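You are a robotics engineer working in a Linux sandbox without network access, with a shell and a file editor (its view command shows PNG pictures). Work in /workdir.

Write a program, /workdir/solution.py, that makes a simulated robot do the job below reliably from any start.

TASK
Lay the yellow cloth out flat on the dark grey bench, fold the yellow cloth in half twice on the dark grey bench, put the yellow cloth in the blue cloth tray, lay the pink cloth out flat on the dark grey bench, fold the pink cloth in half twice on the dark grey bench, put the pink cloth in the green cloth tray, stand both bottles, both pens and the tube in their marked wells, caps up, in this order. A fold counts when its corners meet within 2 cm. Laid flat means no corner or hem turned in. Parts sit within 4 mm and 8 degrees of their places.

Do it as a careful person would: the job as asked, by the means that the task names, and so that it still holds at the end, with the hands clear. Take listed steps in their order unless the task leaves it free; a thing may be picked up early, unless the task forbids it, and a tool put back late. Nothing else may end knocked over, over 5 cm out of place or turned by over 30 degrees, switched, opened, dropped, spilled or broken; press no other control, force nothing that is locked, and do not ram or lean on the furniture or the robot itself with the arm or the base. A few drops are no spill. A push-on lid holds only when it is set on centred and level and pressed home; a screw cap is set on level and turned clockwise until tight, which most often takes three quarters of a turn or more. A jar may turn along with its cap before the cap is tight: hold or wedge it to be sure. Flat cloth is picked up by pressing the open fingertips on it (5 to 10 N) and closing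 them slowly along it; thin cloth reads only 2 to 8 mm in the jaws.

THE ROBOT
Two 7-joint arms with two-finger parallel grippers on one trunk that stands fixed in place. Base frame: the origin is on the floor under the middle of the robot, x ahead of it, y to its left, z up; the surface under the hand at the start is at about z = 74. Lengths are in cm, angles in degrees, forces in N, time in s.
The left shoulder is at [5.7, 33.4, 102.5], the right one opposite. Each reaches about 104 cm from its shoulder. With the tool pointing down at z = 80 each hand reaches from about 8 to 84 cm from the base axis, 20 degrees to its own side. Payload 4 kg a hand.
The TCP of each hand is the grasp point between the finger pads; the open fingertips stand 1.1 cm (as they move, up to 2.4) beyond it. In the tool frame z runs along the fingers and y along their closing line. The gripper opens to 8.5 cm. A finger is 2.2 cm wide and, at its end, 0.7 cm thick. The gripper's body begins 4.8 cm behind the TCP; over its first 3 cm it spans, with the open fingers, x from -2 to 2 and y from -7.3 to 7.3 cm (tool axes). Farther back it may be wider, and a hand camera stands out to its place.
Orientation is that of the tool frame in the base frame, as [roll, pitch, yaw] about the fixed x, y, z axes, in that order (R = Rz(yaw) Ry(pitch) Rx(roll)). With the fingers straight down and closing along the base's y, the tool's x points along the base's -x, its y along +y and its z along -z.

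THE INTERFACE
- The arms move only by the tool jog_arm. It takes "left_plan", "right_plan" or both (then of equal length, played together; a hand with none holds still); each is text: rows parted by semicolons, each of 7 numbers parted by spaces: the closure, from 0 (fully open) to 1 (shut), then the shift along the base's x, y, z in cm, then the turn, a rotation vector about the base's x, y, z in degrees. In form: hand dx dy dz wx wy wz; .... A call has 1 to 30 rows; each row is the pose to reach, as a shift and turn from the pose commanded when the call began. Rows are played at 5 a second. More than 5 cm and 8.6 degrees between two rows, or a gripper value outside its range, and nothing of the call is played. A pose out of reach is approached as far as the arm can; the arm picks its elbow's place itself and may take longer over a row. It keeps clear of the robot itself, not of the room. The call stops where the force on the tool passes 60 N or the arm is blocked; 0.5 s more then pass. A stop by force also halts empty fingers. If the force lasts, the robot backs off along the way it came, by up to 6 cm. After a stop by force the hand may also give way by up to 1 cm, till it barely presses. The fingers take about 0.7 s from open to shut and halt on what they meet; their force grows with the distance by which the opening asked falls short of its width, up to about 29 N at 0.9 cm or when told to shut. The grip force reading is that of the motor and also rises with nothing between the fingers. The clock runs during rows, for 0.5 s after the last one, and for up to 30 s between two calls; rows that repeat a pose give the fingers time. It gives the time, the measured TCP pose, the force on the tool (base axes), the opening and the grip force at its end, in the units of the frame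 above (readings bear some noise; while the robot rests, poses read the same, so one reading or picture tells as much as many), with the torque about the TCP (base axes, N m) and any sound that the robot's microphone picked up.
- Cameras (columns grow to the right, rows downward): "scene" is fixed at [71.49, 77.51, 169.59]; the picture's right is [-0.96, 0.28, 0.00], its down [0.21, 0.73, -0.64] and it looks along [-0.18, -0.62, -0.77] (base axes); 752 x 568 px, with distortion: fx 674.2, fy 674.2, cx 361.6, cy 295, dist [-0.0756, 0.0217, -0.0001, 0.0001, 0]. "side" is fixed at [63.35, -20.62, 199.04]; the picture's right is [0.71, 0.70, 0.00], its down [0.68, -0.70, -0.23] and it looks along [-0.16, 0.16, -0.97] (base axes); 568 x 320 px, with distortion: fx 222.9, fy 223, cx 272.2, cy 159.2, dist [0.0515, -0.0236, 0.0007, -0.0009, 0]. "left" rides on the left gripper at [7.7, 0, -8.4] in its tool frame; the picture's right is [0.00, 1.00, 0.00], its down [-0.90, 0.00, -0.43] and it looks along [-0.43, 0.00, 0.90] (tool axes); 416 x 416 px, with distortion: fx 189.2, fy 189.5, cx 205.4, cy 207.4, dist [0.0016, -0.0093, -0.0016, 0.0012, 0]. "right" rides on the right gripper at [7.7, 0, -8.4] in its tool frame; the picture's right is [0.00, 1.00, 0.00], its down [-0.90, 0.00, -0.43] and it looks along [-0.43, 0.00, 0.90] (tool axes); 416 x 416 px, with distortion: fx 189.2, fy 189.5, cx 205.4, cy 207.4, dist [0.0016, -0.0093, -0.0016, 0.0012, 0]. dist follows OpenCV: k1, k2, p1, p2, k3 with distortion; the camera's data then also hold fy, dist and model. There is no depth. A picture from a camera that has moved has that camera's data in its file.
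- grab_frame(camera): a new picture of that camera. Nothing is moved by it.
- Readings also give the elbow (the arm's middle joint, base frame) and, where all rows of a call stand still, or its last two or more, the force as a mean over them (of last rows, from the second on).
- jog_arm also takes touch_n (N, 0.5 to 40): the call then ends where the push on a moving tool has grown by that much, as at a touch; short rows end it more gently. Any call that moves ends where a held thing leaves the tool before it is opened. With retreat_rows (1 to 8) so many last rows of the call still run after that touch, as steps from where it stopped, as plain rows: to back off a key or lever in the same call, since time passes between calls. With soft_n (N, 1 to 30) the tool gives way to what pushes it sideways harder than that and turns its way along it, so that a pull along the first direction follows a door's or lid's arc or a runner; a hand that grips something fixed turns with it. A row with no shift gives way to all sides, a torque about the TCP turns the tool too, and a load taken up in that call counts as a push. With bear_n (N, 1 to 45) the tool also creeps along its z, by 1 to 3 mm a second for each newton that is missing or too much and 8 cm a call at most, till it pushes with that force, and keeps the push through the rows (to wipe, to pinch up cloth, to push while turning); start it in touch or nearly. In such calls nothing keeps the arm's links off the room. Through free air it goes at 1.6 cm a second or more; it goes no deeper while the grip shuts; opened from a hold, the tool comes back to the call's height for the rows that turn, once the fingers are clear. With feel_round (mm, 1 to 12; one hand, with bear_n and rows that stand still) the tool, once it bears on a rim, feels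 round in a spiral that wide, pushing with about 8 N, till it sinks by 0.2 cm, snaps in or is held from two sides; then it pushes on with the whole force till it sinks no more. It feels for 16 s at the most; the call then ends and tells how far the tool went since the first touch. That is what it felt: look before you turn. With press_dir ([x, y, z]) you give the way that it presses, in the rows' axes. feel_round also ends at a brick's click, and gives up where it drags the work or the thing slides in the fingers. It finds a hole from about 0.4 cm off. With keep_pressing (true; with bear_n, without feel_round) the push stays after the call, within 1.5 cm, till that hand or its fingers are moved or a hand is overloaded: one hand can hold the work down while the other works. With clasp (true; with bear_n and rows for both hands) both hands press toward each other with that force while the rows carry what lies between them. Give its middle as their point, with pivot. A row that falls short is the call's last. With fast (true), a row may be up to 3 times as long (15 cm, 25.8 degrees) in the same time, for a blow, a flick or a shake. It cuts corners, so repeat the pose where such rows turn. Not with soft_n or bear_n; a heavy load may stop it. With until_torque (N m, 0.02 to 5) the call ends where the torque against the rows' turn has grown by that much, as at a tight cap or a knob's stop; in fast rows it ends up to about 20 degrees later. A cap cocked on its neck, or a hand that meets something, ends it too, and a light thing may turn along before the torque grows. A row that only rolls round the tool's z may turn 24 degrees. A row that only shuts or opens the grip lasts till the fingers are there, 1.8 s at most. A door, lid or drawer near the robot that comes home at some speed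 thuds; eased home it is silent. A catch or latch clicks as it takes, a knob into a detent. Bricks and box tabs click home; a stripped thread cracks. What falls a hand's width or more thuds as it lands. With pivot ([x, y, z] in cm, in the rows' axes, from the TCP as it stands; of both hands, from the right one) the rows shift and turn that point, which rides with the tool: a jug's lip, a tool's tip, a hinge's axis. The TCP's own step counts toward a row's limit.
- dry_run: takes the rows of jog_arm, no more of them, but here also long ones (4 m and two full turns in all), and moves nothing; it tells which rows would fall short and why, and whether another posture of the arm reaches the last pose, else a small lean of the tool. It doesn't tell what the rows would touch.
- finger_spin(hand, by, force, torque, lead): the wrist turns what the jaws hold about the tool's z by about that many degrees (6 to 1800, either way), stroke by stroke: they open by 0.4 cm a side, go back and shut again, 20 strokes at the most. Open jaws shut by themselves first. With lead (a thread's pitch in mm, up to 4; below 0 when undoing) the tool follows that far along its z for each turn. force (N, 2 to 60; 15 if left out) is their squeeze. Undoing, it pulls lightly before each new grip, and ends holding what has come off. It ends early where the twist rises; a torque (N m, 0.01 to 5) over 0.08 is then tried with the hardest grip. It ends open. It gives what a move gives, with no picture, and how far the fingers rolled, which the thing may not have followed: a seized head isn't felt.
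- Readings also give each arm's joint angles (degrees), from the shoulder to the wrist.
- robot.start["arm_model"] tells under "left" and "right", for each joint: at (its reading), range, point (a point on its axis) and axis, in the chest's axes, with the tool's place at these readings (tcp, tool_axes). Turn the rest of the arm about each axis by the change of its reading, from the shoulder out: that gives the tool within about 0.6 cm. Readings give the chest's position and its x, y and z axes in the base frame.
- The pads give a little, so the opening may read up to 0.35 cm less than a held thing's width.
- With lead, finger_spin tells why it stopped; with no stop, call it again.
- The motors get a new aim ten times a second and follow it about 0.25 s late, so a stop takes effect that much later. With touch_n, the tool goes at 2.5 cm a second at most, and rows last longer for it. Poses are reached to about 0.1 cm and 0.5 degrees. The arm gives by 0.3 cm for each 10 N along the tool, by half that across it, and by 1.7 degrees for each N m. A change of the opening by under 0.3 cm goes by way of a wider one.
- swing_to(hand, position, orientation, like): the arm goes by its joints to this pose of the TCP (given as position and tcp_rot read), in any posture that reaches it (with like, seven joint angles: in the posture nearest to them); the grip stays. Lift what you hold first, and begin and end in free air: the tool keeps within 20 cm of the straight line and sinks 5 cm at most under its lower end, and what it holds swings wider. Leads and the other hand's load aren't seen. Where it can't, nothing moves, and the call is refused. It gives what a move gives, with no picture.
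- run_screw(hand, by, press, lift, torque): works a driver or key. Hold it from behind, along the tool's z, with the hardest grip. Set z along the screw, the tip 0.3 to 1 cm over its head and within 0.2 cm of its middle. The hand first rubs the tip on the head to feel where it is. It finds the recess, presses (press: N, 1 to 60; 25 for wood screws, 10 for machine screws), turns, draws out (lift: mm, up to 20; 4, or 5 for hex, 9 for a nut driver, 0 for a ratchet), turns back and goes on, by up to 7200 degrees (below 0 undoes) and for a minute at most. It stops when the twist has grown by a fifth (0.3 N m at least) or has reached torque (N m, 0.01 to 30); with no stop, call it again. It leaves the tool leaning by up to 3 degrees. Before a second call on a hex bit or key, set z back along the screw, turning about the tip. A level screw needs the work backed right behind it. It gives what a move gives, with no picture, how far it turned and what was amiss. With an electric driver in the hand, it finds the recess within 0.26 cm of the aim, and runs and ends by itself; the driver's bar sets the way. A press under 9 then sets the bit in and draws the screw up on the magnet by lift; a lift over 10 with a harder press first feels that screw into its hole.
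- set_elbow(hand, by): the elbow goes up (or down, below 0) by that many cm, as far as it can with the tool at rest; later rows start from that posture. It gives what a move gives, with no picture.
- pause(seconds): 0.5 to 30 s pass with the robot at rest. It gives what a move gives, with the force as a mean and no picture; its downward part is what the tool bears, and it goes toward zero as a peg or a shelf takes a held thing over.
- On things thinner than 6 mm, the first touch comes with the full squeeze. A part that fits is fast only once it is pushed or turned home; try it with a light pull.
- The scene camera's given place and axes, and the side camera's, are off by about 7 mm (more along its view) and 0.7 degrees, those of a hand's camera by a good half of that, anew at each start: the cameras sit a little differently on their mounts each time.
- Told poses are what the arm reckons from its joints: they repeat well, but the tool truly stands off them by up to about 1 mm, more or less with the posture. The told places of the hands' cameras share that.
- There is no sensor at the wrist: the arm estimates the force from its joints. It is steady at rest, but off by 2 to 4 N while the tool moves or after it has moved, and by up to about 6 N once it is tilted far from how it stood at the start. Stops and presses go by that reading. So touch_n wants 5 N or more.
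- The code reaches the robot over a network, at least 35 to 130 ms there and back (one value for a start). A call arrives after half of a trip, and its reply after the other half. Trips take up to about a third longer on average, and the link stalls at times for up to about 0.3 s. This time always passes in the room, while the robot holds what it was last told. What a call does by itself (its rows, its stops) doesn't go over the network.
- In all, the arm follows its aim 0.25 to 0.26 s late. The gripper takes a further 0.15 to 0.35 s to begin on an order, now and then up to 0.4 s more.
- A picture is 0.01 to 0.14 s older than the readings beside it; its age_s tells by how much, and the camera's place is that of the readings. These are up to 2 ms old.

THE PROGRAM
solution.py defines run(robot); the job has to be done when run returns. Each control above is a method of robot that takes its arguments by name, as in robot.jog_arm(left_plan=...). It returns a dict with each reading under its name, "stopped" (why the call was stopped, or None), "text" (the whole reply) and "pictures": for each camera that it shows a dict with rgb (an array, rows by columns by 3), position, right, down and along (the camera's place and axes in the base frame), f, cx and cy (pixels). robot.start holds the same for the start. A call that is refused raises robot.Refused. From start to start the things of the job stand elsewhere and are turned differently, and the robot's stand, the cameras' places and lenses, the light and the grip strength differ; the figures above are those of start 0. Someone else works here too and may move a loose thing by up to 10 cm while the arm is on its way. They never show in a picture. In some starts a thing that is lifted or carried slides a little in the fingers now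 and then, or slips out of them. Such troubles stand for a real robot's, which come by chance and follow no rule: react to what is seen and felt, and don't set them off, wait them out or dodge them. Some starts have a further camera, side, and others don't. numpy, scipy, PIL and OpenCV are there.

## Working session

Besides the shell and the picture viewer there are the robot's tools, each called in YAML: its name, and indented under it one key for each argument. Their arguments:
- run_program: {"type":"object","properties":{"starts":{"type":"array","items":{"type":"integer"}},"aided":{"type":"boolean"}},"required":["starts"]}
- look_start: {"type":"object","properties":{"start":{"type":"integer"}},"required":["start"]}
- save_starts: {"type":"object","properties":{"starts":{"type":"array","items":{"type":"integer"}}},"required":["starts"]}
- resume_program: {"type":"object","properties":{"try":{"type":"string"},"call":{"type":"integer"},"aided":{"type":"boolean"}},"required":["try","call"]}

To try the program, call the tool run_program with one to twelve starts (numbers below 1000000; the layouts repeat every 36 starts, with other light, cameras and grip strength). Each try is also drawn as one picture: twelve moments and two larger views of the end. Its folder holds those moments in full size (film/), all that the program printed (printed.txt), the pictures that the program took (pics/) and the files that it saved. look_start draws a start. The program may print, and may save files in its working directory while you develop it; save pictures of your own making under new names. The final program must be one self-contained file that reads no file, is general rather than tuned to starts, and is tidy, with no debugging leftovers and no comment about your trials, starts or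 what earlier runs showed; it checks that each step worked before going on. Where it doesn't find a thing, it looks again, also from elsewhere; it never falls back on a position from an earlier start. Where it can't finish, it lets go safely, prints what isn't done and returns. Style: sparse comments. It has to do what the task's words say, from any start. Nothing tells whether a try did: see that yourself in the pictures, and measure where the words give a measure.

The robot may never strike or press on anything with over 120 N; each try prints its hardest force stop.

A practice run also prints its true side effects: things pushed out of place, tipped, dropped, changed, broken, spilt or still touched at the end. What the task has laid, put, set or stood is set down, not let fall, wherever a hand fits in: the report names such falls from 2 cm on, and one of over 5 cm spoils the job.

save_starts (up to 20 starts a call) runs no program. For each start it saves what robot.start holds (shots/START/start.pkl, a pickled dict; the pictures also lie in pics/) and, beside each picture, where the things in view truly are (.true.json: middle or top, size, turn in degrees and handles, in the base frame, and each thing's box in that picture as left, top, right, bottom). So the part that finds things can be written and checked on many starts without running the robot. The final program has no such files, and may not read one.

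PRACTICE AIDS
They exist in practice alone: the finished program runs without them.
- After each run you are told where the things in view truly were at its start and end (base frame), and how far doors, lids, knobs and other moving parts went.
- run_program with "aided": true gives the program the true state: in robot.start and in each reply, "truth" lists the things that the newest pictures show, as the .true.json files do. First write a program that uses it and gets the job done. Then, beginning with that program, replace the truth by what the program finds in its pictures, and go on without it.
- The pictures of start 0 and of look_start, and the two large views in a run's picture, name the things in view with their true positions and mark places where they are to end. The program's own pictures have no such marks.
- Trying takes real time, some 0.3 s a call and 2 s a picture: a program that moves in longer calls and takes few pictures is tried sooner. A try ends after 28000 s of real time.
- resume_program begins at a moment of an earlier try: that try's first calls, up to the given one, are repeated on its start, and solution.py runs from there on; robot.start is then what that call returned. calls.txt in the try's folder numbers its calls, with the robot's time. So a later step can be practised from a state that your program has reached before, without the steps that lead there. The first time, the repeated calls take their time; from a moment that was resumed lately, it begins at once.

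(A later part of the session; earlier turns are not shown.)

run_program:
  starts: [47,59,1,30,52,44,5,11,20,26,14,33]
  aided: true

```text
start 47: the program ran to its end; ended at 1240 s after 533 calls; force stops 0; side effects: yellow cloth is still touched; picture: runs/050_start47/film.png
truly, at the start (base frame, cm): yellow cloth middle [49.9, -2.5, 75.6], its own corners [[41.0, -1.1, 74.1], [40.2, -8.1, 74.1], [59.0, -1.0, 74.1], [50.1, 5.5, 74.3]], 33% lying open; dark grey bench top [53.8, -13.0, 74.0], turned -90.0 degrees; blue cloth tray top [54.3, -44.5, 74.4], turned -90.0 degrees; pink cloth middle [59.2, -23.6, 75.6], its own corners [[50.3, -27.5, 74.1], [57.6, -25.3, 74.1], [68.2, -31.3, 74.1], [58.5, -27.3, 74.6]], 30% lying open; green cloth tray top [31.8, -44.5, 74.4], turned -90.0 degrees; kit block middle [64.9, 12.8, 75.5], turned 171.0 degrees; alcohol bottle middle [45.9, 26.8, 78.7], turned -109.0 degrees; cleaner bottle middle [27.2, 7.2, 78.7], turned 147.0 degrees; swab tube middle [51.0, 14.4, 78.1], turned -132.0 degrees; flux pen middle [39.1, 9.7, 74.8], turned 26.0 degrees; oil pen middle [26.5, 19.0, 74.8], turned 2.0 degrees; blue cloth tray middle [54.3, -44.5, 75.2], turned -90.0 degrees; green cloth tray middle [31.8, -44.5, 75.2], turned -90.0 degrees; tissue box middle [83.3, -37.0, 76.7], turned -91.0 degrees
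truly, at the end (base frame, cm): yellow cloth middle [38.4, -16.0, 75.1], its own corners [[44.2, -5.6, 74.2], [32.2, -26.8, 74.3], [50.0, -22.9, 74.0], [42.5, -9.8, 75.9]], 42% lying open; dark grey bench top [53.8, -13.0, 74.0], turned -90.0 degrees; blue cloth tray top [54.3, -44.5, 74.4], turned -90.0 degrees; pink cloth middle [79.9, -15.7, 75.5], its own corners [[77.9, -15.1, 74.2], [78.8, 0.6, 74.1], [78.4, -20.1, 74.1], [79.4, -29.1, 74.1]], 40% lying open; kit block middle [64.9, 12.8, 75.5], turned 171.0 degrees; alcohol bottle middle [45.9, 26.8, 78.7], turned -109.0 degrees; cleaner bottle middle [27.2, 7.2, 78.7], turned 147.0 degrees; swab tube middle [51.0, 14.4, 78.1], turned -132.0 degrees; flux pen middle [36.6, 13.8, 74.8], turned 26.0 degrees; oil pen middle [26.5, 19.0, 74.8], turned 2.0 degrees; green cloth tray middle [31.8, -44.5, 75.2], turned -90.0 degrees; blue cloth tray middle [54.3, -44.5, 75.2], turned -90.0 degrees; tissue box middle [83.3, -37.0, 76.7], turned -91.0 degrees
Stopped: time. Not done: the yellow cloth, the pink cloth, the alcohol bottle, the cleaner bottle, the flux pen, the oil pen, the swab tube.
The hands could not be cleared: time.

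start 59: the program ran to its end; ended at 733 s after 264 calls; force stops 3, the hardest at 65 N; side effects: none; picture: runs/050_start59/film.png
truly, at the start (base frame, cm): yellow cloth middle [68.6, -0.1, 75.9], its own corners [[60.3, 2.9, 74.1], [59.8, -4.6, 74.4], [75.9, -0.2, 74.1], [68.4, 7.8, 74.3]], 29% lying open; dark grey bench top [68.8, -8.0, 74.0], turned -90.0 degrees; blue cloth tray top [69.3, -39.5, 74.4], turned -90.0 degrees; pink cloth middle [73.2, -18.4, 75.6], its own corners [[64.7, -23.0, 74.1], [71.8, -20.4, 74.1], [81.7, -26.6, 74.1], [73.3, -20.7, 75.6]], 32% lying open; green cloth tray top [46.8, -39.5, 74.4], turned -90.0 degrees; kit block middle [71.1, 17.2, 75.5], turned -176.0 degrees; alcohol bottle middle [55.7, 13.9, 78.7], turned 171.0 degrees; cleaner bottle middle [49.8, 14.0, 78.7], turned 54.0 degrees; swab tube middle [74.9, 36.0, 78.1], turned 152.0 degrees; flux pen middle [51.5, 25.8, 74.8], turned -15.0 degrees; oil pen middle [39.0, 28.0, 74.8], turned 18.0 degrees; green cloth tray middle [46.8, -39.5, 75.2], turned -90.0 degrees; blue cloth tray middle [69.3, -39.5, 75.2], turned -90.0 degrees; black test lead middle [47.1, 54.5, 74.3]; red test lead middle [47.1, 67.3, 74.3]; black plug middle [60.4, 57.7, 74.6], turned -90.0 degrees
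truly, at the end (base frame, cm): yellow cloth middle [53.3, -16.4, 75.2], its own corners [[55.7, -21.0, 74.8], [51.4, -17.1, 76.2], [65.2, -10.1, 74.6], [65.1, -10.6, 74.2]], 33% lying open; dark grey bench top [68.8, -8.0, 74.0], turned -90.0 degrees; blue cloth tray top [69.3, -39.5, 74.4], turned -90.0 degrees; pink cloth middle [89.9, -15.3, 75.7], its own corners [[82.9, -16.7, 74.1], [97.1, -9.7, 74.1], [90.7, -23.6, 74.1], [87.7, -24.9, 74.1]], 29% lying open; green cloth tray top [46.8, -39.5, 74.4], turned -90.0 degrees; kit block middle [71.1, 17.2, 75.5], turned -176.0 degrees; alcohol bottle middle [55.7, 13.9, 78.7], turned 171.0 degrees; cleaner bottle middle [49.8, 14.0, 78.7], turned 54.0 degrees; swab tube middle [74.9, 36.0, 78.1], turned 152.0 degrees; flux pen middle [51.5, 25.8, 74.8], turned -15.0 degrees; oil pen middle [39.0, 28.0, 74.8], turned 18.0 degrees; green cloth tray middle [46.8, -39.5, 75.2], turned -90.0 degrees; black test lead middle [47.1, 54.5, 74.3]; black plug middle [60.4, 51.3, 74.6], turned -90.0 degrees; black plug middle [60.4, 57.7, 74.6], turned -90.0 degrees; blue cloth tray middle [69.3, -39.5, 75.2], turned -90.0 degrees
Stopped: an arm could not get to its place: stopped in row 7 (left hand): the arm was blocked (hand on the other arm); the commanded pose is now the measured one. Not done: the yellow cloth, the pink cloth, the alcohol bottle, the cleaner bottle, the flux pen, the oil pen, the swab tube.

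start 1: the program ran to its end; ended at 1317 s after 770 calls; force stops 0; side effects: none; picture: runs/050_start1/film.png
truly, at the start (base frame, cm): yellow cloth middle [59.3, 11.5, 75.8], its own corners [[49.8, 13.5, 74.1], [53.0, 6.2, 74.1], [65.7, 11.9, 74.1], [58.2, 19.6, 74.1]], 31% lying open; dark grey bench top [58.8, 2.0, 74.0], turned -90.0 degrees; blue cloth tray top [59.3, -29.5, 74.4], turned -90.0 degrees; pink cloth middle [59.9, -9.4, 75.6], its own corners [[51.3, -13.9, 74.1], [58.2, -11.3, 74.1], [70.6, -13.4, 74.1], [59.1, -13.7, 74.9]], 30% lying open; green cloth tray top [36.8, -29.5, 74.4], turned -90.0 degrees; kit block middle [58.5, 33.6, 75.5], turned -76.0 degrees; alcohol bottle middle [47.9, 48.0, 78.7], turned 178.0 degrees; cleaner bottle middle [31.6, 20.6, 78.7], turned 7.0 degrees; swab tube middle [40.6, 38.6, 78.1], turned -144.0 degrees; flux pen middle [46.7, 26.4, 74.8], turned -9.0 degrees; oil pen middle [31.5, 34.1, 74.8], turned 36.0 degrees; green cloth tray middle [36.8, -29.5, 75.2], turned -90.0 degrees; blue cloth tray middle [59.3, -29.5, 75.2], turned -90.0 degrees
truly, at the end (base frame, cm): yellow cloth middle [59.3, -29.1, 74.8], its own corners [[53.4, -22.5, 74.9], [53.0, -23.1, 74.5], [53.9, -21.4, 74.5], [53.3, -22.0, 74.6]], 27% lying open; dark grey bench top [58.8, 2.0, 74.0], turned -90.0 degrees; blue cloth tray top [59.3, -29.6, 74.4], turned -90.0 degrees; pink cloth middle [42.3, -1.2, 74.1], its own corners [[30.2, -16.2, 74.1], [26.9, 10.6, 74.3], [54.0, 13.8, 74.5], [57.5, -13.3, 74.1]], 100% lying open; green cloth tray top [36.8, -29.5, 74.4], turned -90.0 degrees; kit block middle [58.5, 33.6, 75.5], turned -76.0 degrees; alcohol bottle middle [47.9, 48.0, 78.7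], turned 178.0 degrees; cleaner bottle middle [31.6, 20.6, 78.7], turned 7.0 degrees; swab tube middle [40.6, 38.6, 78.1], turned -144.0 degrees; flux pen middle [46.7, 26.4, 74.8], turned -9.0 degrees; oil pen middle [31.5, 34.1, 74.8], turned 36.0 degrees; green cloth tray middle [36.8, -29.5, 75.2], turned -90.0 degrees; blue cloth tray middle [59.3, -29.6, 75.2], turned -90.0 degrees
Stopped: the pink cloth would not lie flat and fold neatly into its tray. Not done: the pink cloth, the alcohol bottle, the cleaner bottle, the flux pen, the oil pen, the swab tube.
The hands could not be cleared: time.

start 30: the program ran to its end; ended at 1197 s after 550 calls; force stops 0; side effects: none; picture: runs/050_start30/film.png
truly, at the start (base frame, cm): yellow cloth middle [49.6, 6.7, 75.8], its own corners [[40.7, 9.8, 74.1], [44.0, 1.8, 74.6], [58.8, 5.6, 74.1], [53.0, 15.0, 74.7]], 32% lying open; dark grey bench top [53.8, -3.0, 74.0], turned -90.0 degrees; blue cloth tray top [54.3, -34.5, 74.4], turned -90.0 degrees; pink cloth middle [62.5, -10.6, 75.6], its own corners [[54.1, -15.2, 74.1], [60.9, -12.6, 74.1], [69.5, -19.3, 74.1], [60.9, -14.0, 74.6]], 31% lying open; green cloth tray top [31.8, -34.5, 74.4], turned -90.0 degrees; kit block middle [61.5, 25.7, 75.5], turned 133.0 degrees; alcohol bottle middle [44.2, 42.6, 78.7], turned 176.0 degrees; cleaner bottle middle [32.6, 15.5, 78.7], turned 98.0 degrees; swab tube middle [41.0, 26.2, 78.1], turned -32.0 degrees; flux pen middle [34.0, 25.6, 74.8], turned 2.0 degrees; oil pen middle [27.6, 33.7, 74.8], turned 18.0 degrees; blue cloth tray middle [54.3, -34.5, 75.2], turned -90.0 degrees; green cloth tray middle [31.8, -34.5, 75.2], turned -90.0 degrees; tissue box middle [83.3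, -27.0, 76.7], turned -91.0 degrees
truly, at the end (base frame, cm): yellow cloth middle [46.3, -6.6, 74.1], its own corners [[32.8, 7.2, 74.1], [32.7, -19.9, 75.1], [60.1, -20.5, 74.1], [59.5, 6.2, 75.3]], 100% lying open; dark grey bench top [53.8, -3.0, 74.0], turned -90.0 degrees; blue cloth tray top [54.3, -34.5, 74.4], turned -90.0 degrees; pink cloth middle [81.3, -5.0, 76.2], its own corners [[76.7, -4.0, 74.1], [83.0, 9.0, 74.1], [78.8, -9.2, 74.1], [78.8, -16.8, 74.1]], 29% lying open; green cloth tray top [31.8, -34.5, 74.4], turned -90.0 degrees; kit block middle [61.5, 25.7, 75.5], turned 133.0 degrees; alcohol bottle middle [44.2, 42.6, 78.7], turned 176.0 degrees; cleaner bottle middle [32.6, 15.5, 78.7], turned 98.0 degrees; swab tube middle [41.0, 26.2, 78.1], turned -32.0 degrees; flux pen middle [34.0, 25.6, 74.8], turned 2.0 degrees; oil pen middle [27.6, 33.7, 74.8], turned 18.0 degrees; blue cloth tray middle [54.3, -34.5, 75.2], turned -90.0 degrees; tissue box middle [83.3, -27.0, 76.7], turned -91.0 degrees; finger cot box middle [83.8, -42.0, 77.5], turned -90.0 degrees; green cloth tray middle [31.8, -34.5, 75.2], turned -90.0 degrees
Stopped: time. Not done: the yellow cloth, the pink cloth, the alcohol bottle, the cleaner bottle, the flux pen, the oil pen, the swab tube.
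The hands could not be cleared: time.

start 52: the program ran to its end; ended at 1190 s after 499 calls; force stops 0; side effects: pink cloth is still touched; picture: runs/050_start52/film.png
truly, at the start (base frame, cm): yellow cloth middle [59.6, 4.9, 75.9], its own corners [[51.7, 7.8, 74.1], [50.9, 0.5, 75.1], [69.0, 3.5, 74.1], [60.3, 12.9, 74.4]], 32% lying open; dark grey bench top [58.8, -3.0, 74.0], turned -90.0 degrees; blue cloth tray top [59.3, -34.5, 74.4], turned -90.0 degrees; pink cloth middle [59.8, -13.3, 75.8], its own corners [[50.8, -16.3, 74.1], [58.0, -14.4, 74.1], [68.8, -20.2, 74.1], [55.9, -16.5, 77.0]], 27% lying open; green cloth tray top [36.8, -34.5, 74.4], turned -90.0 degrees; kit block middle [63.0, 26.3, 75.5], turned -52.0 degrees; alcohol bottle middle [43.0, 30.9, 78.7], turned 66.0 degrees; cleaner bottle middle [35.5, 40.6, 78.7], turned -43.0 degrees; swab tube middle [44.2, 17.9, 78.1], turned -108.0 degrees; flux pen middle [36.2, 29.6, 74.8], turned -3.0 degrees; oil pen middle [27.1, 31.5, 74.8], turned -6.0 degrees; blue cloth tray middle [59.3, -34.5, 75.2], turned -90.0 degrees; green cloth tray middle [36.8, -34.5, 75.2], turned -90.0 degrees; black plug middle [50.3, 56.3, 74.6], turned -90.0 degrees; tissue box middle [88.3, -27.0, 76.7], turned -91.0 degrees
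truly, at the end (base frame, cm): yellow cloth middle [59.2, -34.4, 75.1], its own corners [[53.5, -27.0, 74.7], [53.8, -27.4, 75.1], [52.7, -28.3, 75.8], [52.7, -28.9, 74.5]], 26% lying open; dark grey bench top [58.8, -3.0, 74.0], turned -90.0 degrees; blue cloth tray top [59.3, -34.5, 74.4], turned -90.0 degrees; pink cloth middle [70.3, -6.0, 96.9], its own corners [[64.5, -12.9, 101.5], [66.9, 0.1, 102.9], [74.3, 1.7, 82.4], [73.6, -7.5, 94.5]], 21% lying open; green cloth tray top [36.8, -34.5, 74.4], turned -90.0 degrees; kit block middle [63.0, 26.3, 75.5], turned -52.0 degrees; alcohol bottle middle [43.0, 30.9, 78.7], turned 66.0 degrees; cleaner bottle middle [35.5, 40.6, 78.7], turned -43.0 degrees; swab tube middle [44.2, 17.9, 78.1], turned -108.0 degrees; flux pen middle [36.2, 29.6, 74.8], turned -3.0 degrees; oil pen middle [27.1, 31.5, 74.8], turned -6.0 degrees; blue cloth tray middle [59.3, -34.5, 75.2], turned -90.0 degrees; tissue box middle [88.3, -27.0, 76.7], turned -91.0 degrees
Stopped: time. Not done: the pink cloth, the alcohol bottle, the cleaner bottle, the flux pen, the oil pen, the swab tube.
The hands could not be cleared: time.

start 44: the program ran to its end; ended at 1217 s after 535 calls; force stops 0; side effects: yellow cloth is still touched; picture: runs/050_start44/film.png
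truly, at the start (base frame, cm): yellow cloth middle [72.7, 1.2, 76.0], its own corners [[64.4, 4.4, 74.1], [70.1, -2.5, 74.1], [79.4, 3.2, 74.1], [72.3, 8.1, 75.3]], 30% lying open; dark grey bench top [63.8, -8.0, 74.0], turned -90.0 degrees; blue cloth tray top [64.3, -39.5, 74.4], turned -90.0 degrees; pink cloth middle [64.7, -21.2, 75.3], its own corners [[54.9, -24.2, 74.1], [67.2, -29.3, 74.6], [78.5, -24.3, 74.1], [66.4, -25.8, 74.1]], 34% lying open; green cloth tray top [41.8, -39.5, 74.4], turned -90.0 degrees; kit block middle [69.3, 22.4, 75.5], turned 69.0 degrees; alcohol bottle middle [31.5, 23.5, 78.7], turned -11.0 degrees; cleaner bottle middle [44.8, 1.8, 78.7], turned -17.0 degrees; swab tube middle [38.6, 36.0, 78.1], turned 178.0 degrees; flux pen middle [46.2, 28.0, 74.8], turned 31.0 degrees; oil pen middle [47.0, 13.2, 74.8], turned -16.0 degrees; green cloth tray middle [41.8, -39.5, 75.2], turned -90.0 degrees; blue cloth tray middle [64.3, -39.5, 75.2], turned -90.0 degrees
truly, at the end (base frame, cm): yellow cloth middle [51.0, -6.7, 74.9], its own corners [[53.9, 1.9, 74.1], [49.3, -13.6, 74.8], [59.3, -0.2, 74.6], [54.3, -1.8, 74.3]], 25% lying open; dark grey bench top [63.8, -8.0, 74.0], turned -90.0 degrees; blue cloth tray top [63.7, -34.8, 74.4], turned -89.0 degrees; pink cloth middle [85.7, -18.1, 75.8], its own corners [[75.8, -14.2, 74.1], [84.8, -17.3, 74.1], [85.6, -19.8, 74.1], [83.9, -24.8, 75.1]], 23% lying open; green cloth tray top [41.8, -39.5, 74.4], turned -90.0 degrees; kit block middle [69.3, 22.4, 75.5], turned 69.0 degrees; alcohol bottle middle [31.5, 23.5, 78.7], turned -11.0 degrees; cleaner bottle middle [37.9, 15.8, 78.7], turned -20.0 degrees; swab tube middle [38.6, 36.0, 78.1], turned 178.0 degrees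; flux pen middle [46.2, 28.0, 74.8], turned 31.0 degrees; oil pen middle [56.0, 22.0, 74.8], turned -18.0 degrees; blue cloth tray middle [63.7, -34.8, 75.2], turned -89.0 degrees; green cloth tray middle [41.8, -39.5, 75.2], turned -90.0 degrees; tissue box middle [93.3, -32.0, 76.7], turned -91.0 degrees
Stopped: time. Not done: the yellow cloth, the pink cloth, the alcohol bottle, the cleaner bottle, the flux pen, the oil pen, the swab tube.
The hands could not be cleared: time.

start 5: the program ran to its end; ended at 1233 s after 459 calls; force stops 0; side effects: yellow cloth is still touched; picture: runs/050_start5/film.png
truly, at the start (base frame, cm): yellow cloth middle [56.5, 6.1, 75.9], its own corners [[48.1, 11.0, 74.1], [52.8, 3.3, 74.1], [64.8, 7.2, 74.1], [57.0, 13.1, 74.4]], 30% lying open; dark grey bench top [58.8, -3.0, 74.0], turned -90.0 degrees; blue cloth tray top [59.3, -34.5, 74.4], turned -90.0 degrees; pink cloth middle [59.5, -12.9, 75.6], its own corners [[49.5, -17.2, 74.1], [56.6, -14.5, 74.1], [69.3, -20.6, 74.1], [59.6, -17.4, 75.1]], 31% lying open; green cloth tray top [36.8, -34.5, 74.4], turned -90.0 degrees; kit block middle [61.2, 26.8, 75.5], turned -175.0 degrees; alcohol bottle middle [49.9, 44.7, 78.7], turned -121.0 degrees; cleaner bottle middle [41.3, 38.4, 78.7], turned 79.0 degrees; swab tube middle [43.0, 31.4, 78.1], turned 76.0 degrees; flux pen middle [37.6, 26.9, 74.8], turned 3.0 degrees; oil pen middle [33.1, 31.9, 74.8], turned -7.0 degrees; blue cloth tray middle [59.3, -34.5, 75.2], turned -90.0 degrees; green cloth tray middle [36.8, -34.5, 75.2], turned -90.0 degrees; black plug middle [50.4, 56.3, 74.6], turned -90.0 degrees
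truly, at the end (base frame, cm): yellow cloth middle [39.3, -5.7, 74.5], its own corners [[26.0, -18.8, 74.3], [46.1, -18.7, 74.1], [47.0, 7.4, 74.2], [28.9, 8.7, 74.1]], 75% lying open; dark grey bench top [58.8, -3.0, 74.0], turned -90.0 degrees; blue cloth tray top [59.3, -34.5, 74.4], turned -90.0 degrees; pink cloth middle [80.2, -10.1, 75.8], its own corners [[79.7, -14.8, 74.1], [80.1, -11.5, 74.6], [80.7, -6.4, 74.1], [78.3, 1.2, 77.2]], 26% lying open; green cloth tray top [36.8, -34.5, 74.4], turned -90.0 degrees; kit block middle [61.2, 26.8, 75.5], turned -175.0 degrees; alcohol bottle middle [49.9, 44.7, 78.7], turned -121.0 degrees; cleaner bottle middle [41.3, 38.4, 78.7], turned 79.0 degrees; swab tube middle [43.0, 31.4, 78.1], turned 76.0 degrees; flux pen middle [37.6, 26.9, 74.8], turned 3.0 degrees; oil pen middle [33.1, 31.9, 74.8], turned -7.0 degrees; green cloth tray middle [36.8, -34.5, 75.2], turned -90.0 degrees; blue cloth tray middle [59.3, -34.5, 75.2], turned -90.0 degrees; tissue box middle [88.3, -27.0, 76.7], turned -91.0 degrees
Stopped: time. Not done: the yellow cloth, the pink cloth, the alcohol bottle, the cleaner bottle, the flux pen, the oil pen, the swab tube.
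The hands could not be cleared: time.

start 11: the program ran to its end; ended at 1181 s after 541 calls; force stops 0; side effects: yellow cloth is still touched; picture: runs/050_start11/film.png
truly, at the start (base frame, cm): yellow cloth middle [49.9, -2.5, 75.6], its own corners [[41.0, -1.1, 74.1], [40.2, -8.1, 74.1], [59.0, -1.0, 74.1], [50.1, 5.5, 74.3]], 33% lying open; dark grey bench top [53.8, -13.0, 74.0], turned -90.0 degrees; blue cloth tray top [54.3, -44.5, 74.4], turned -90.0 degrees; pink cloth middle [59.2, -23.6, 75.6], its own corners [[50.3, -27.5, 74.1], [57.6, -25.3, 74.1], [68.2, -31.3, 74.1], [58.5, -27.3, 74.6]], 30% lying open; green cloth tray top [31.8, -44.5, 74.4], turned -90.0 degrees; kit block middle [64.9, 12.8, 75.5], turned 171.0 degrees; alcohol bottle middle [45.9, 26.8, 78.7], turned -109.0 degrees; cleaner bottle middle [27.2, 7.2, 78.7], turned 147.0 degrees; swab tube middle [51.0, 14.4, 78.1], turned -132.0 degrees; flux pen middle [39.1, 9.7, 74.8], turned 26.0 degrees; oil pen middle [26.5, 19.0, 74.8], turned 2.0 degrees; green cloth tray middle [31.8, -44.5, 75.2], turned -90.0 degrees; blue cloth tray middle [54.3, -44.5, 75.2], turned -90.0 degrees
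truly, at the end (base frame, cm): yellow cloth middle [49.8, -24.2, 76.5], its own corners [[42.6, -29.7, 76.0], [43.3, -21.5, 74.1], [44.5, -22.5, 74.1], [44.5, -23.1, 74.3]], 20% lying open; dark grey bench top [53.8, -13.0, 74.0], turned -90.0 degrees; blue cloth tray top [54.3, -44.7, 74.4], turned -90.0 degrees; pink cloth middle [79.9, -15.7, 75.8], its own corners [[78.9, -18.5, 74.1], [76.8, -2.3, 74.1], [77.0, -15.3, 74.1], [78.8, -26.7, 76.5]], 33% lying open; green cloth tray top [31.8, -44.5, 74.4], turned -90.0 degrees; kit block middle [64.9, 12.8, 75.5], turned 171.0 degrees; alcohol bottle middle [45.9, 26.8, 78.7], turned -109.0 degrees; cleaner bottle middle [27.2, 7.2, 78.7], turned 147.0 degrees; swab tube middle [51.0, 14.4, 78.1], turned -132.0 degrees; flux pen middle [36.4, 13.7, 74.8], turned 26.0 degrees; oil pen middle [26.5, 19.0, 74.8], turned 2.0 degrees; blue cloth tray middle [54.3, -44.7, 75.2], turned -90.0 degrees; green cloth tray middle [31.8, -44.5, 75.2], turned -90.0 degrees; tissue box middle [83.3, -37.0, 76.7], turned -91.0 degrees; finger cot box middle [83.8, -52.0, 77.5], turned -90.0 degrees
Stopped: time. Not done: the yellow cloth, the pink cloth, the alcohol bottle, the cleaner bottle, the flux pen, the oil pen, the swab tube.
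The hands could not be cleared: time.

start 20: the program ran to its end; ended at 1130 s after 474 calls; force stops 0; side effects: yellow cloth is still touched; picture: runs/050_start20/film.png
truly, at the start (base frame, cm): yellow cloth middle [68.1, 13.8, 76.0], its own corners [[60.8, 18.7, 74.1], [57.6, 11.4, 74.6], [77.1, 12.2, 74.1], [68.7, 21.2, 74.5]], 30% lying open; dark grey bench top [68.8, 2.0, 74.0], turned -90.0 degrees; blue cloth tray top [69.3, -29.5, 74.4], turned -90.0 degrees; pink cloth middle [69.1, -7.5, 75.9], its own corners [[62.2, -13.7, 74.1], [69.5, -9.8, 74.1], [79.9, -10.4, 74.1], [69.9, -11.2, 77.1]], 29% lying open; green cloth tray top [46.8, -29.5, 74.4], turned -90.0 degrees; kit block middle [64.4, 33.0, 75.5], turned 170.0 degrees; alcohol bottle middle [55.6, 17.3, 78.7], turned 45.0 degrees; cleaner bottle middle [50.6, 30.4, 78.7], turned -5.0 degrees; swab tube middle [50.3, 40.1, 78.1], turned 34.0 degrees; flux pen middle [45.3, 29.4, 74.8], turned 2.0 degrees; oil pen middle [38.0, 26.3, 74.8], turned 21.0 degrees; green cloth tray middle [46.8, -29.5, 75.2], turned -90.0 degrees; blue cloth tray middle [69.3, -29.5, 75.2], turned -90.0 degrees
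truly, at the end (base frame, cm): yellow cloth middle [51.5, -6.9, 75.3], its own corners [[59.5, -12.0, 75.3], [57.9, -5.6, 74.8], [52.4, -3.4, 74.1], [56.5, -1.7, 75.3]], 22% lying open; dark grey bench top [68.8, 2.0, 74.0], turned -90.0 degrees; blue cloth tray top [69.3, -29.5, 74.4], turned -90.0 degrees; pink cloth middle [90.4, -10.4, 76.3], its own corners [[85.6, -8.1, 74.1], [85.2, -11.3, 74.1], [89.1, -19.4, 74.1], [87.7, -14.8, 79.0]], 23% lying open; green cloth tray top [46.8, -29.5, 74.4], turned -90.0 degrees; kit block middle [64.4, 33.0, 75.5], turned 170.0 degrees; alcohol bottle middle [53.5, 20.9, 78.7], turned 46.0 degrees; cleaner bottle middle [50.6, 30.4, 78.7], turned -5.0 degrees; swab tube middle [50.3, 40.1, 78.1], turned 34.0 degrees; flux pen middle [45.3, 29.4, 74.8], turned 2.0 degrees; oil pen middle [38.0, 26.3, 74.8], turned 21.0 degrees; green cloth tray middle [46.8, -29.5, 75.2], turned -90.0 degrees; blue cloth tray middle [69.3, -29.5, 75.2], turned -90.0 degrees
Stopped: time. Not done: the yellow cloth, the pink cloth, the alcohol bottle, the cleaner bottle, the flux pen, the oil pen, the swab tube.
The hands could not be cleared: time.

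start 26: the program ran to its end; ended at 1459 s after 479 calls; force stops 2, the hardest at 60 N; side effects: yellow cloth is still touched; picture: runs/050_start26/film.png
truly, at the start (base frame, cm): yellow cloth middle [65.6, 5.2, 75.7], its own corners [[56.8, 8.5, 74.1], [59.7, 0.4, 74.1], [74.4, 3.9, 74.1], [68.3, 13.7, 74.5]], 32% lying open; dark grey bench top [58.8, -3.0, 74.0], turned -90.0 degrees; blue cloth tray top [59.3, -34.5, 74.4], turned -90.0 degrees; pink cloth middle [65.8, -12.2, 75.8], its own corners [[55.8, -14.9, 74.1], [63.9, -13.6, 74.1], [78.6, -17.4, 74.1], [63.5, -16.2, 76.1]], 30% lying open; green cloth tray top [36.8, -34.5, 74.4], turned -90.0 degrees; kit block middle [68.2, 32.7, 75.5], turned 110.0 degrees; alcohol bottle middle [33.9, 4.2, 78.7], turned -151.0 degrees; cleaner bottle middle [49.5, 40.2, 78.7], turned -64.0 degrees; swab tube middle [31.0, 15.4, 78.1], turned -52.0 degrees; flux pen middle [43.0, 29.1, 74.8], turned 34.0 degrees; oil pen middle [34.3, 25.7, 74.8], turned -15.0 degrees; blue cloth tray middle [59.3, -34.5, 75.2], turned -90.0 degrees; green cloth tray middle [36.8, -34.5, 75.2], turned -90.0 degrees; black plug middle [50.4, 56.3, 74.6], turned -90.0 degrees; tissue box middle [88.3, -27.0, 76.7], turned -91.0 degrees
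truly, at the end (base frame, cm): yellow cloth middle [45.0, 7.4, 75.1], its own corners [[44.4, 10.0, 75.6], [50.1, 6.2, 76.3], [33.8, 2.4, 74.1], [35.8, 9.9, 74.4]], 46% lying open; dark grey bench top [58.8, -3.0, 74.0], turned -90.0 degrees; blue cloth tray top [59.3, -34.5, 74.4], turned -90.0 degrees; pink cloth middle [80.2, -15.0, 75.7], its own corners [[77.6, -6.4, 74.1], [84.0, -15.4, 74.1], [82.3, -17.5, 74.3], [80.2, -18.8, 76.3]], 22% lying open; green cloth tray top [36.8, -34.5, 74.4], turned -90.0 degrees; kit block middle [68.2, 32.7, 75.5], turned 110.0 degrees; alcohol bottle middle [39.5, 16.0, 78.7], turned -151.0 degrees; cleaner bottle middle [49.5, 40.2, 78.7], turned -64.0 degrees; swab tube middle [31.0, 15.4, 78.1], turned -52.0 degrees; flux pen middle [43.0, 29.1, 74.8], turned 34.0 degrees; oil pen middle [34.3, 25.7, 74.8], turned -15.0 degrees; green cloth tray middle [36.8, -34.5, 75.2], turned -90.0 degrees; blue cloth tray middle [59.3, -34.5, 75.2], turned -90.0 degrees
Stopped: time. Not done: the yellow cloth, the pink cloth, the alcohol bottle, the cleaner bottle, the flux pen, the oil pen, the swab tube.
The hands could not be cleared: time.

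start 14: the program ran to its end; ended at 1209 s after 482 calls; force stops 0; side effects: yellow cloth is still touched; picture: runs/050_start14/film.png
truly, at the start (base frame, cm): yellow cloth middle [65.8, 1.6, 76.2], its own corners [[58.0, 3.4, 74.1], [57.9, -3.9, 75.9], [74.0, 4.2, 74.1], [64.3, 8.7, 75.5]], 27% lying open; dark grey bench top [63.8, -13.0, 74.0], turned -90.0 degrees; blue cloth tray top [64.3, -44.5, 74.4], turned -90.0 degrees; pink cloth middle [59.2, -22.8, 75.7], its own corners [[50.9, -27.9, 74.1], [57.3, -25.2, 74.1], [68.0, -30.5, 74.2], [59.1, -28.5, 76.1]], 31% lying open; green cloth tray top [41.8, -44.5, 74.4], turned -90.0 degrees; kit block middle [67.9, 18.1, 75.5], turned -92.0 degrees; alcohol bottle middle [54.3, 12.8, 78.7], turned -88.0 degrees; cleaner bottle middle [48.2, 12.6, 78.7], turned 167.0 degrees; swab tube middle [53.1, 25.2, 78.1], turned 168.0 degrees; flux pen middle [41.8, 18.6, 74.8], turned 10.0 degrees; oil pen middle [34.8, 24.6, 74.8], turned 23.0 degrees; green cloth tray middle [41.8, -44.5, 75.2], turned -90.0 degrees; blue cloth tray middle [64.3, -44.5, 75.2], turned -90.0 degrees
truly, at the end (base frame, cm): yellow cloth middle [52.7, -16.5, 74.3], its own corners [[65.0, -30.3, 74.1], [64.2, -4.1, 75.1], [44.5, -2.3, 74.1], [44.5, -30.0, 74.1]], 77% lying open; dark grey bench top [63.8, -13.0, 74.0], turned -90.0 degrees; blue cloth tray top [64.3, -44.5, 74.4], turned -90.0 degrees; pink cloth middle [85.5, -20.2, 75.9], its own corners [[78.6, -18.0, 74.1], [92.0, -12.4, 74.1], [83.4, -23.0, 74.2], [76.5, -24.9, 74.8]], 28% lying open; green cloth tray top [41.8, -44.5, 74.4], turned -90.0 degrees; kit block middle [67.9, 18.1, 75.5], turned -92.0 degrees; alcohol bottle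 middle [54.3, 12.8, 78.7], turned -88.0 degrees; cleaner bottle middle [48.2, 12.6, 78.7], turned 167.0 degrees; swab tube middle [53.1, 25.2, 78.1], turned 168.0 degrees; flux pen middle [41.8, 18.6, 74.8], turned 10.0 degrees; oil pen middle [34.8, 24.6, 74.8], turned 23.0 degrees; green cloth tray middle [41.8, -44.5, 75.2], turned -90.0 degrees; blue cloth tray middle [64.3, -44.5, 75.2], turned -90.0 degrees
Stopped: time. Not done: the yellow cloth, the pink cloth, the alcohol bottle, the cleaner bottle, the flux pen, the oil pen, the swab tube.
The hands could not be cleared: time.

start 33: the program ran to its end; ended at 1169 s after 486 calls; force stops 0; side effects: pink cloth is still touched; picture: runs/050_start33/film.png
truly, at the start (base frame, cm): yellow cloth middle [58.2, 10.4, 75.6], its own corners [[48.5, 13.5, 74.1], [52.7, 4.3, 74.1], [66.7, 10.2, 74.1], [61.1, 19.4, 74.1]], 33% lying open; dark grey bench top [58.8, 2.0, 74.0], turned -90.0 degrees; blue cloth tray top [59.3, -29.5, 74.4], turned -90.0 degrees; pink cloth middle [56.6, -5.0, 75.6], its own corners [[47.9, -9.6, 74.1], [55.5, -7.0, 74.1], [66.6, -10.5, 74.1], [57.4, -8.8, 74.7]], 29% lying open; green cloth tray top [36.8, -29.5, 74.4], turned -90.0 degrees; kit block middle [66.2, 33.3, 75.5], turned -104.0 degrees; alcohol bottle middle [46.9, 33.9, 78.7], turned 32.0 degrees; cleaner bottle middle [45.0, 11.5, 78.7], turned -179.0 degrees; swab tube middle [31.5, 40.4, 78.1], turned -140.0 degrees; flux pen middle [43.6, 21.7, 74.8], turned -7.0 degrees; oil pen middle [28.9, 29.4, 74.8], turned -32.0 degrees; green cloth tray middle [36.8, -29.5, 75.2], turned -90.0 degrees; blue cloth tray middle [59.3, -29.5, 75.2], turned -90.0 degrees
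truly, at the end (base frame, cm): yellow cloth middle [59.4, -29.2, 74.8], its own corners [[52.4, -23.5, 74.5], [53.0, -22.7, 74.8], [53.0, -22.6, 74.9], [53.0, -22.9, 75.1]], 28% lying open; dark grey bench top [58.8, 2.0, 74.0], turned -90.0 degrees; blue cloth tray top [59.7, -29.9, 74.4], turned -91.0 degrees; pink cloth middle [51.9, 2.1, 75.5], its own corners [[59.7, -11.5, 74.3], [56.7, 14.4, 74.1], [47.6, 7.3, 74.1], [38.7, -5.5, 76.3]], 55% lying open; green cloth tray top [36.8, -29.5, 74.4], turned -90.0 degrees; kit block middle [66.2, 33.3, 75.5], turned -104.0 degrees; alcohol bottle middle [46.9, 33.9, 78.7], turned 32.0 degrees; cleaner bottle middle [35.7, 21.4, 78.7], turned -179.0 degrees; swab tube middle [31.5, 40.4, 78.1], turned -140.0 degrees; flux pen middle [38.8, 34.7, 74.8], turned 172.0 degrees; oil pen middle [28.9, 29.4, 74.8], turned -32.0 degrees; green cloth tray middle [36.8, -29.5, 75.2], turned -90.0 degrees; blue cloth tray middle [59.7, -29.9, 75.2], turned -91.0 degrees; tissue box middle [88.3, -22.0, 76.7], turned -91.0 degrees
Stopped: time. Not done: the pink cloth, the alcohol bottle, the cleaner bottle, the flux pen, the oil pen, the swab tube.
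The hands could not be cleared: time.
```

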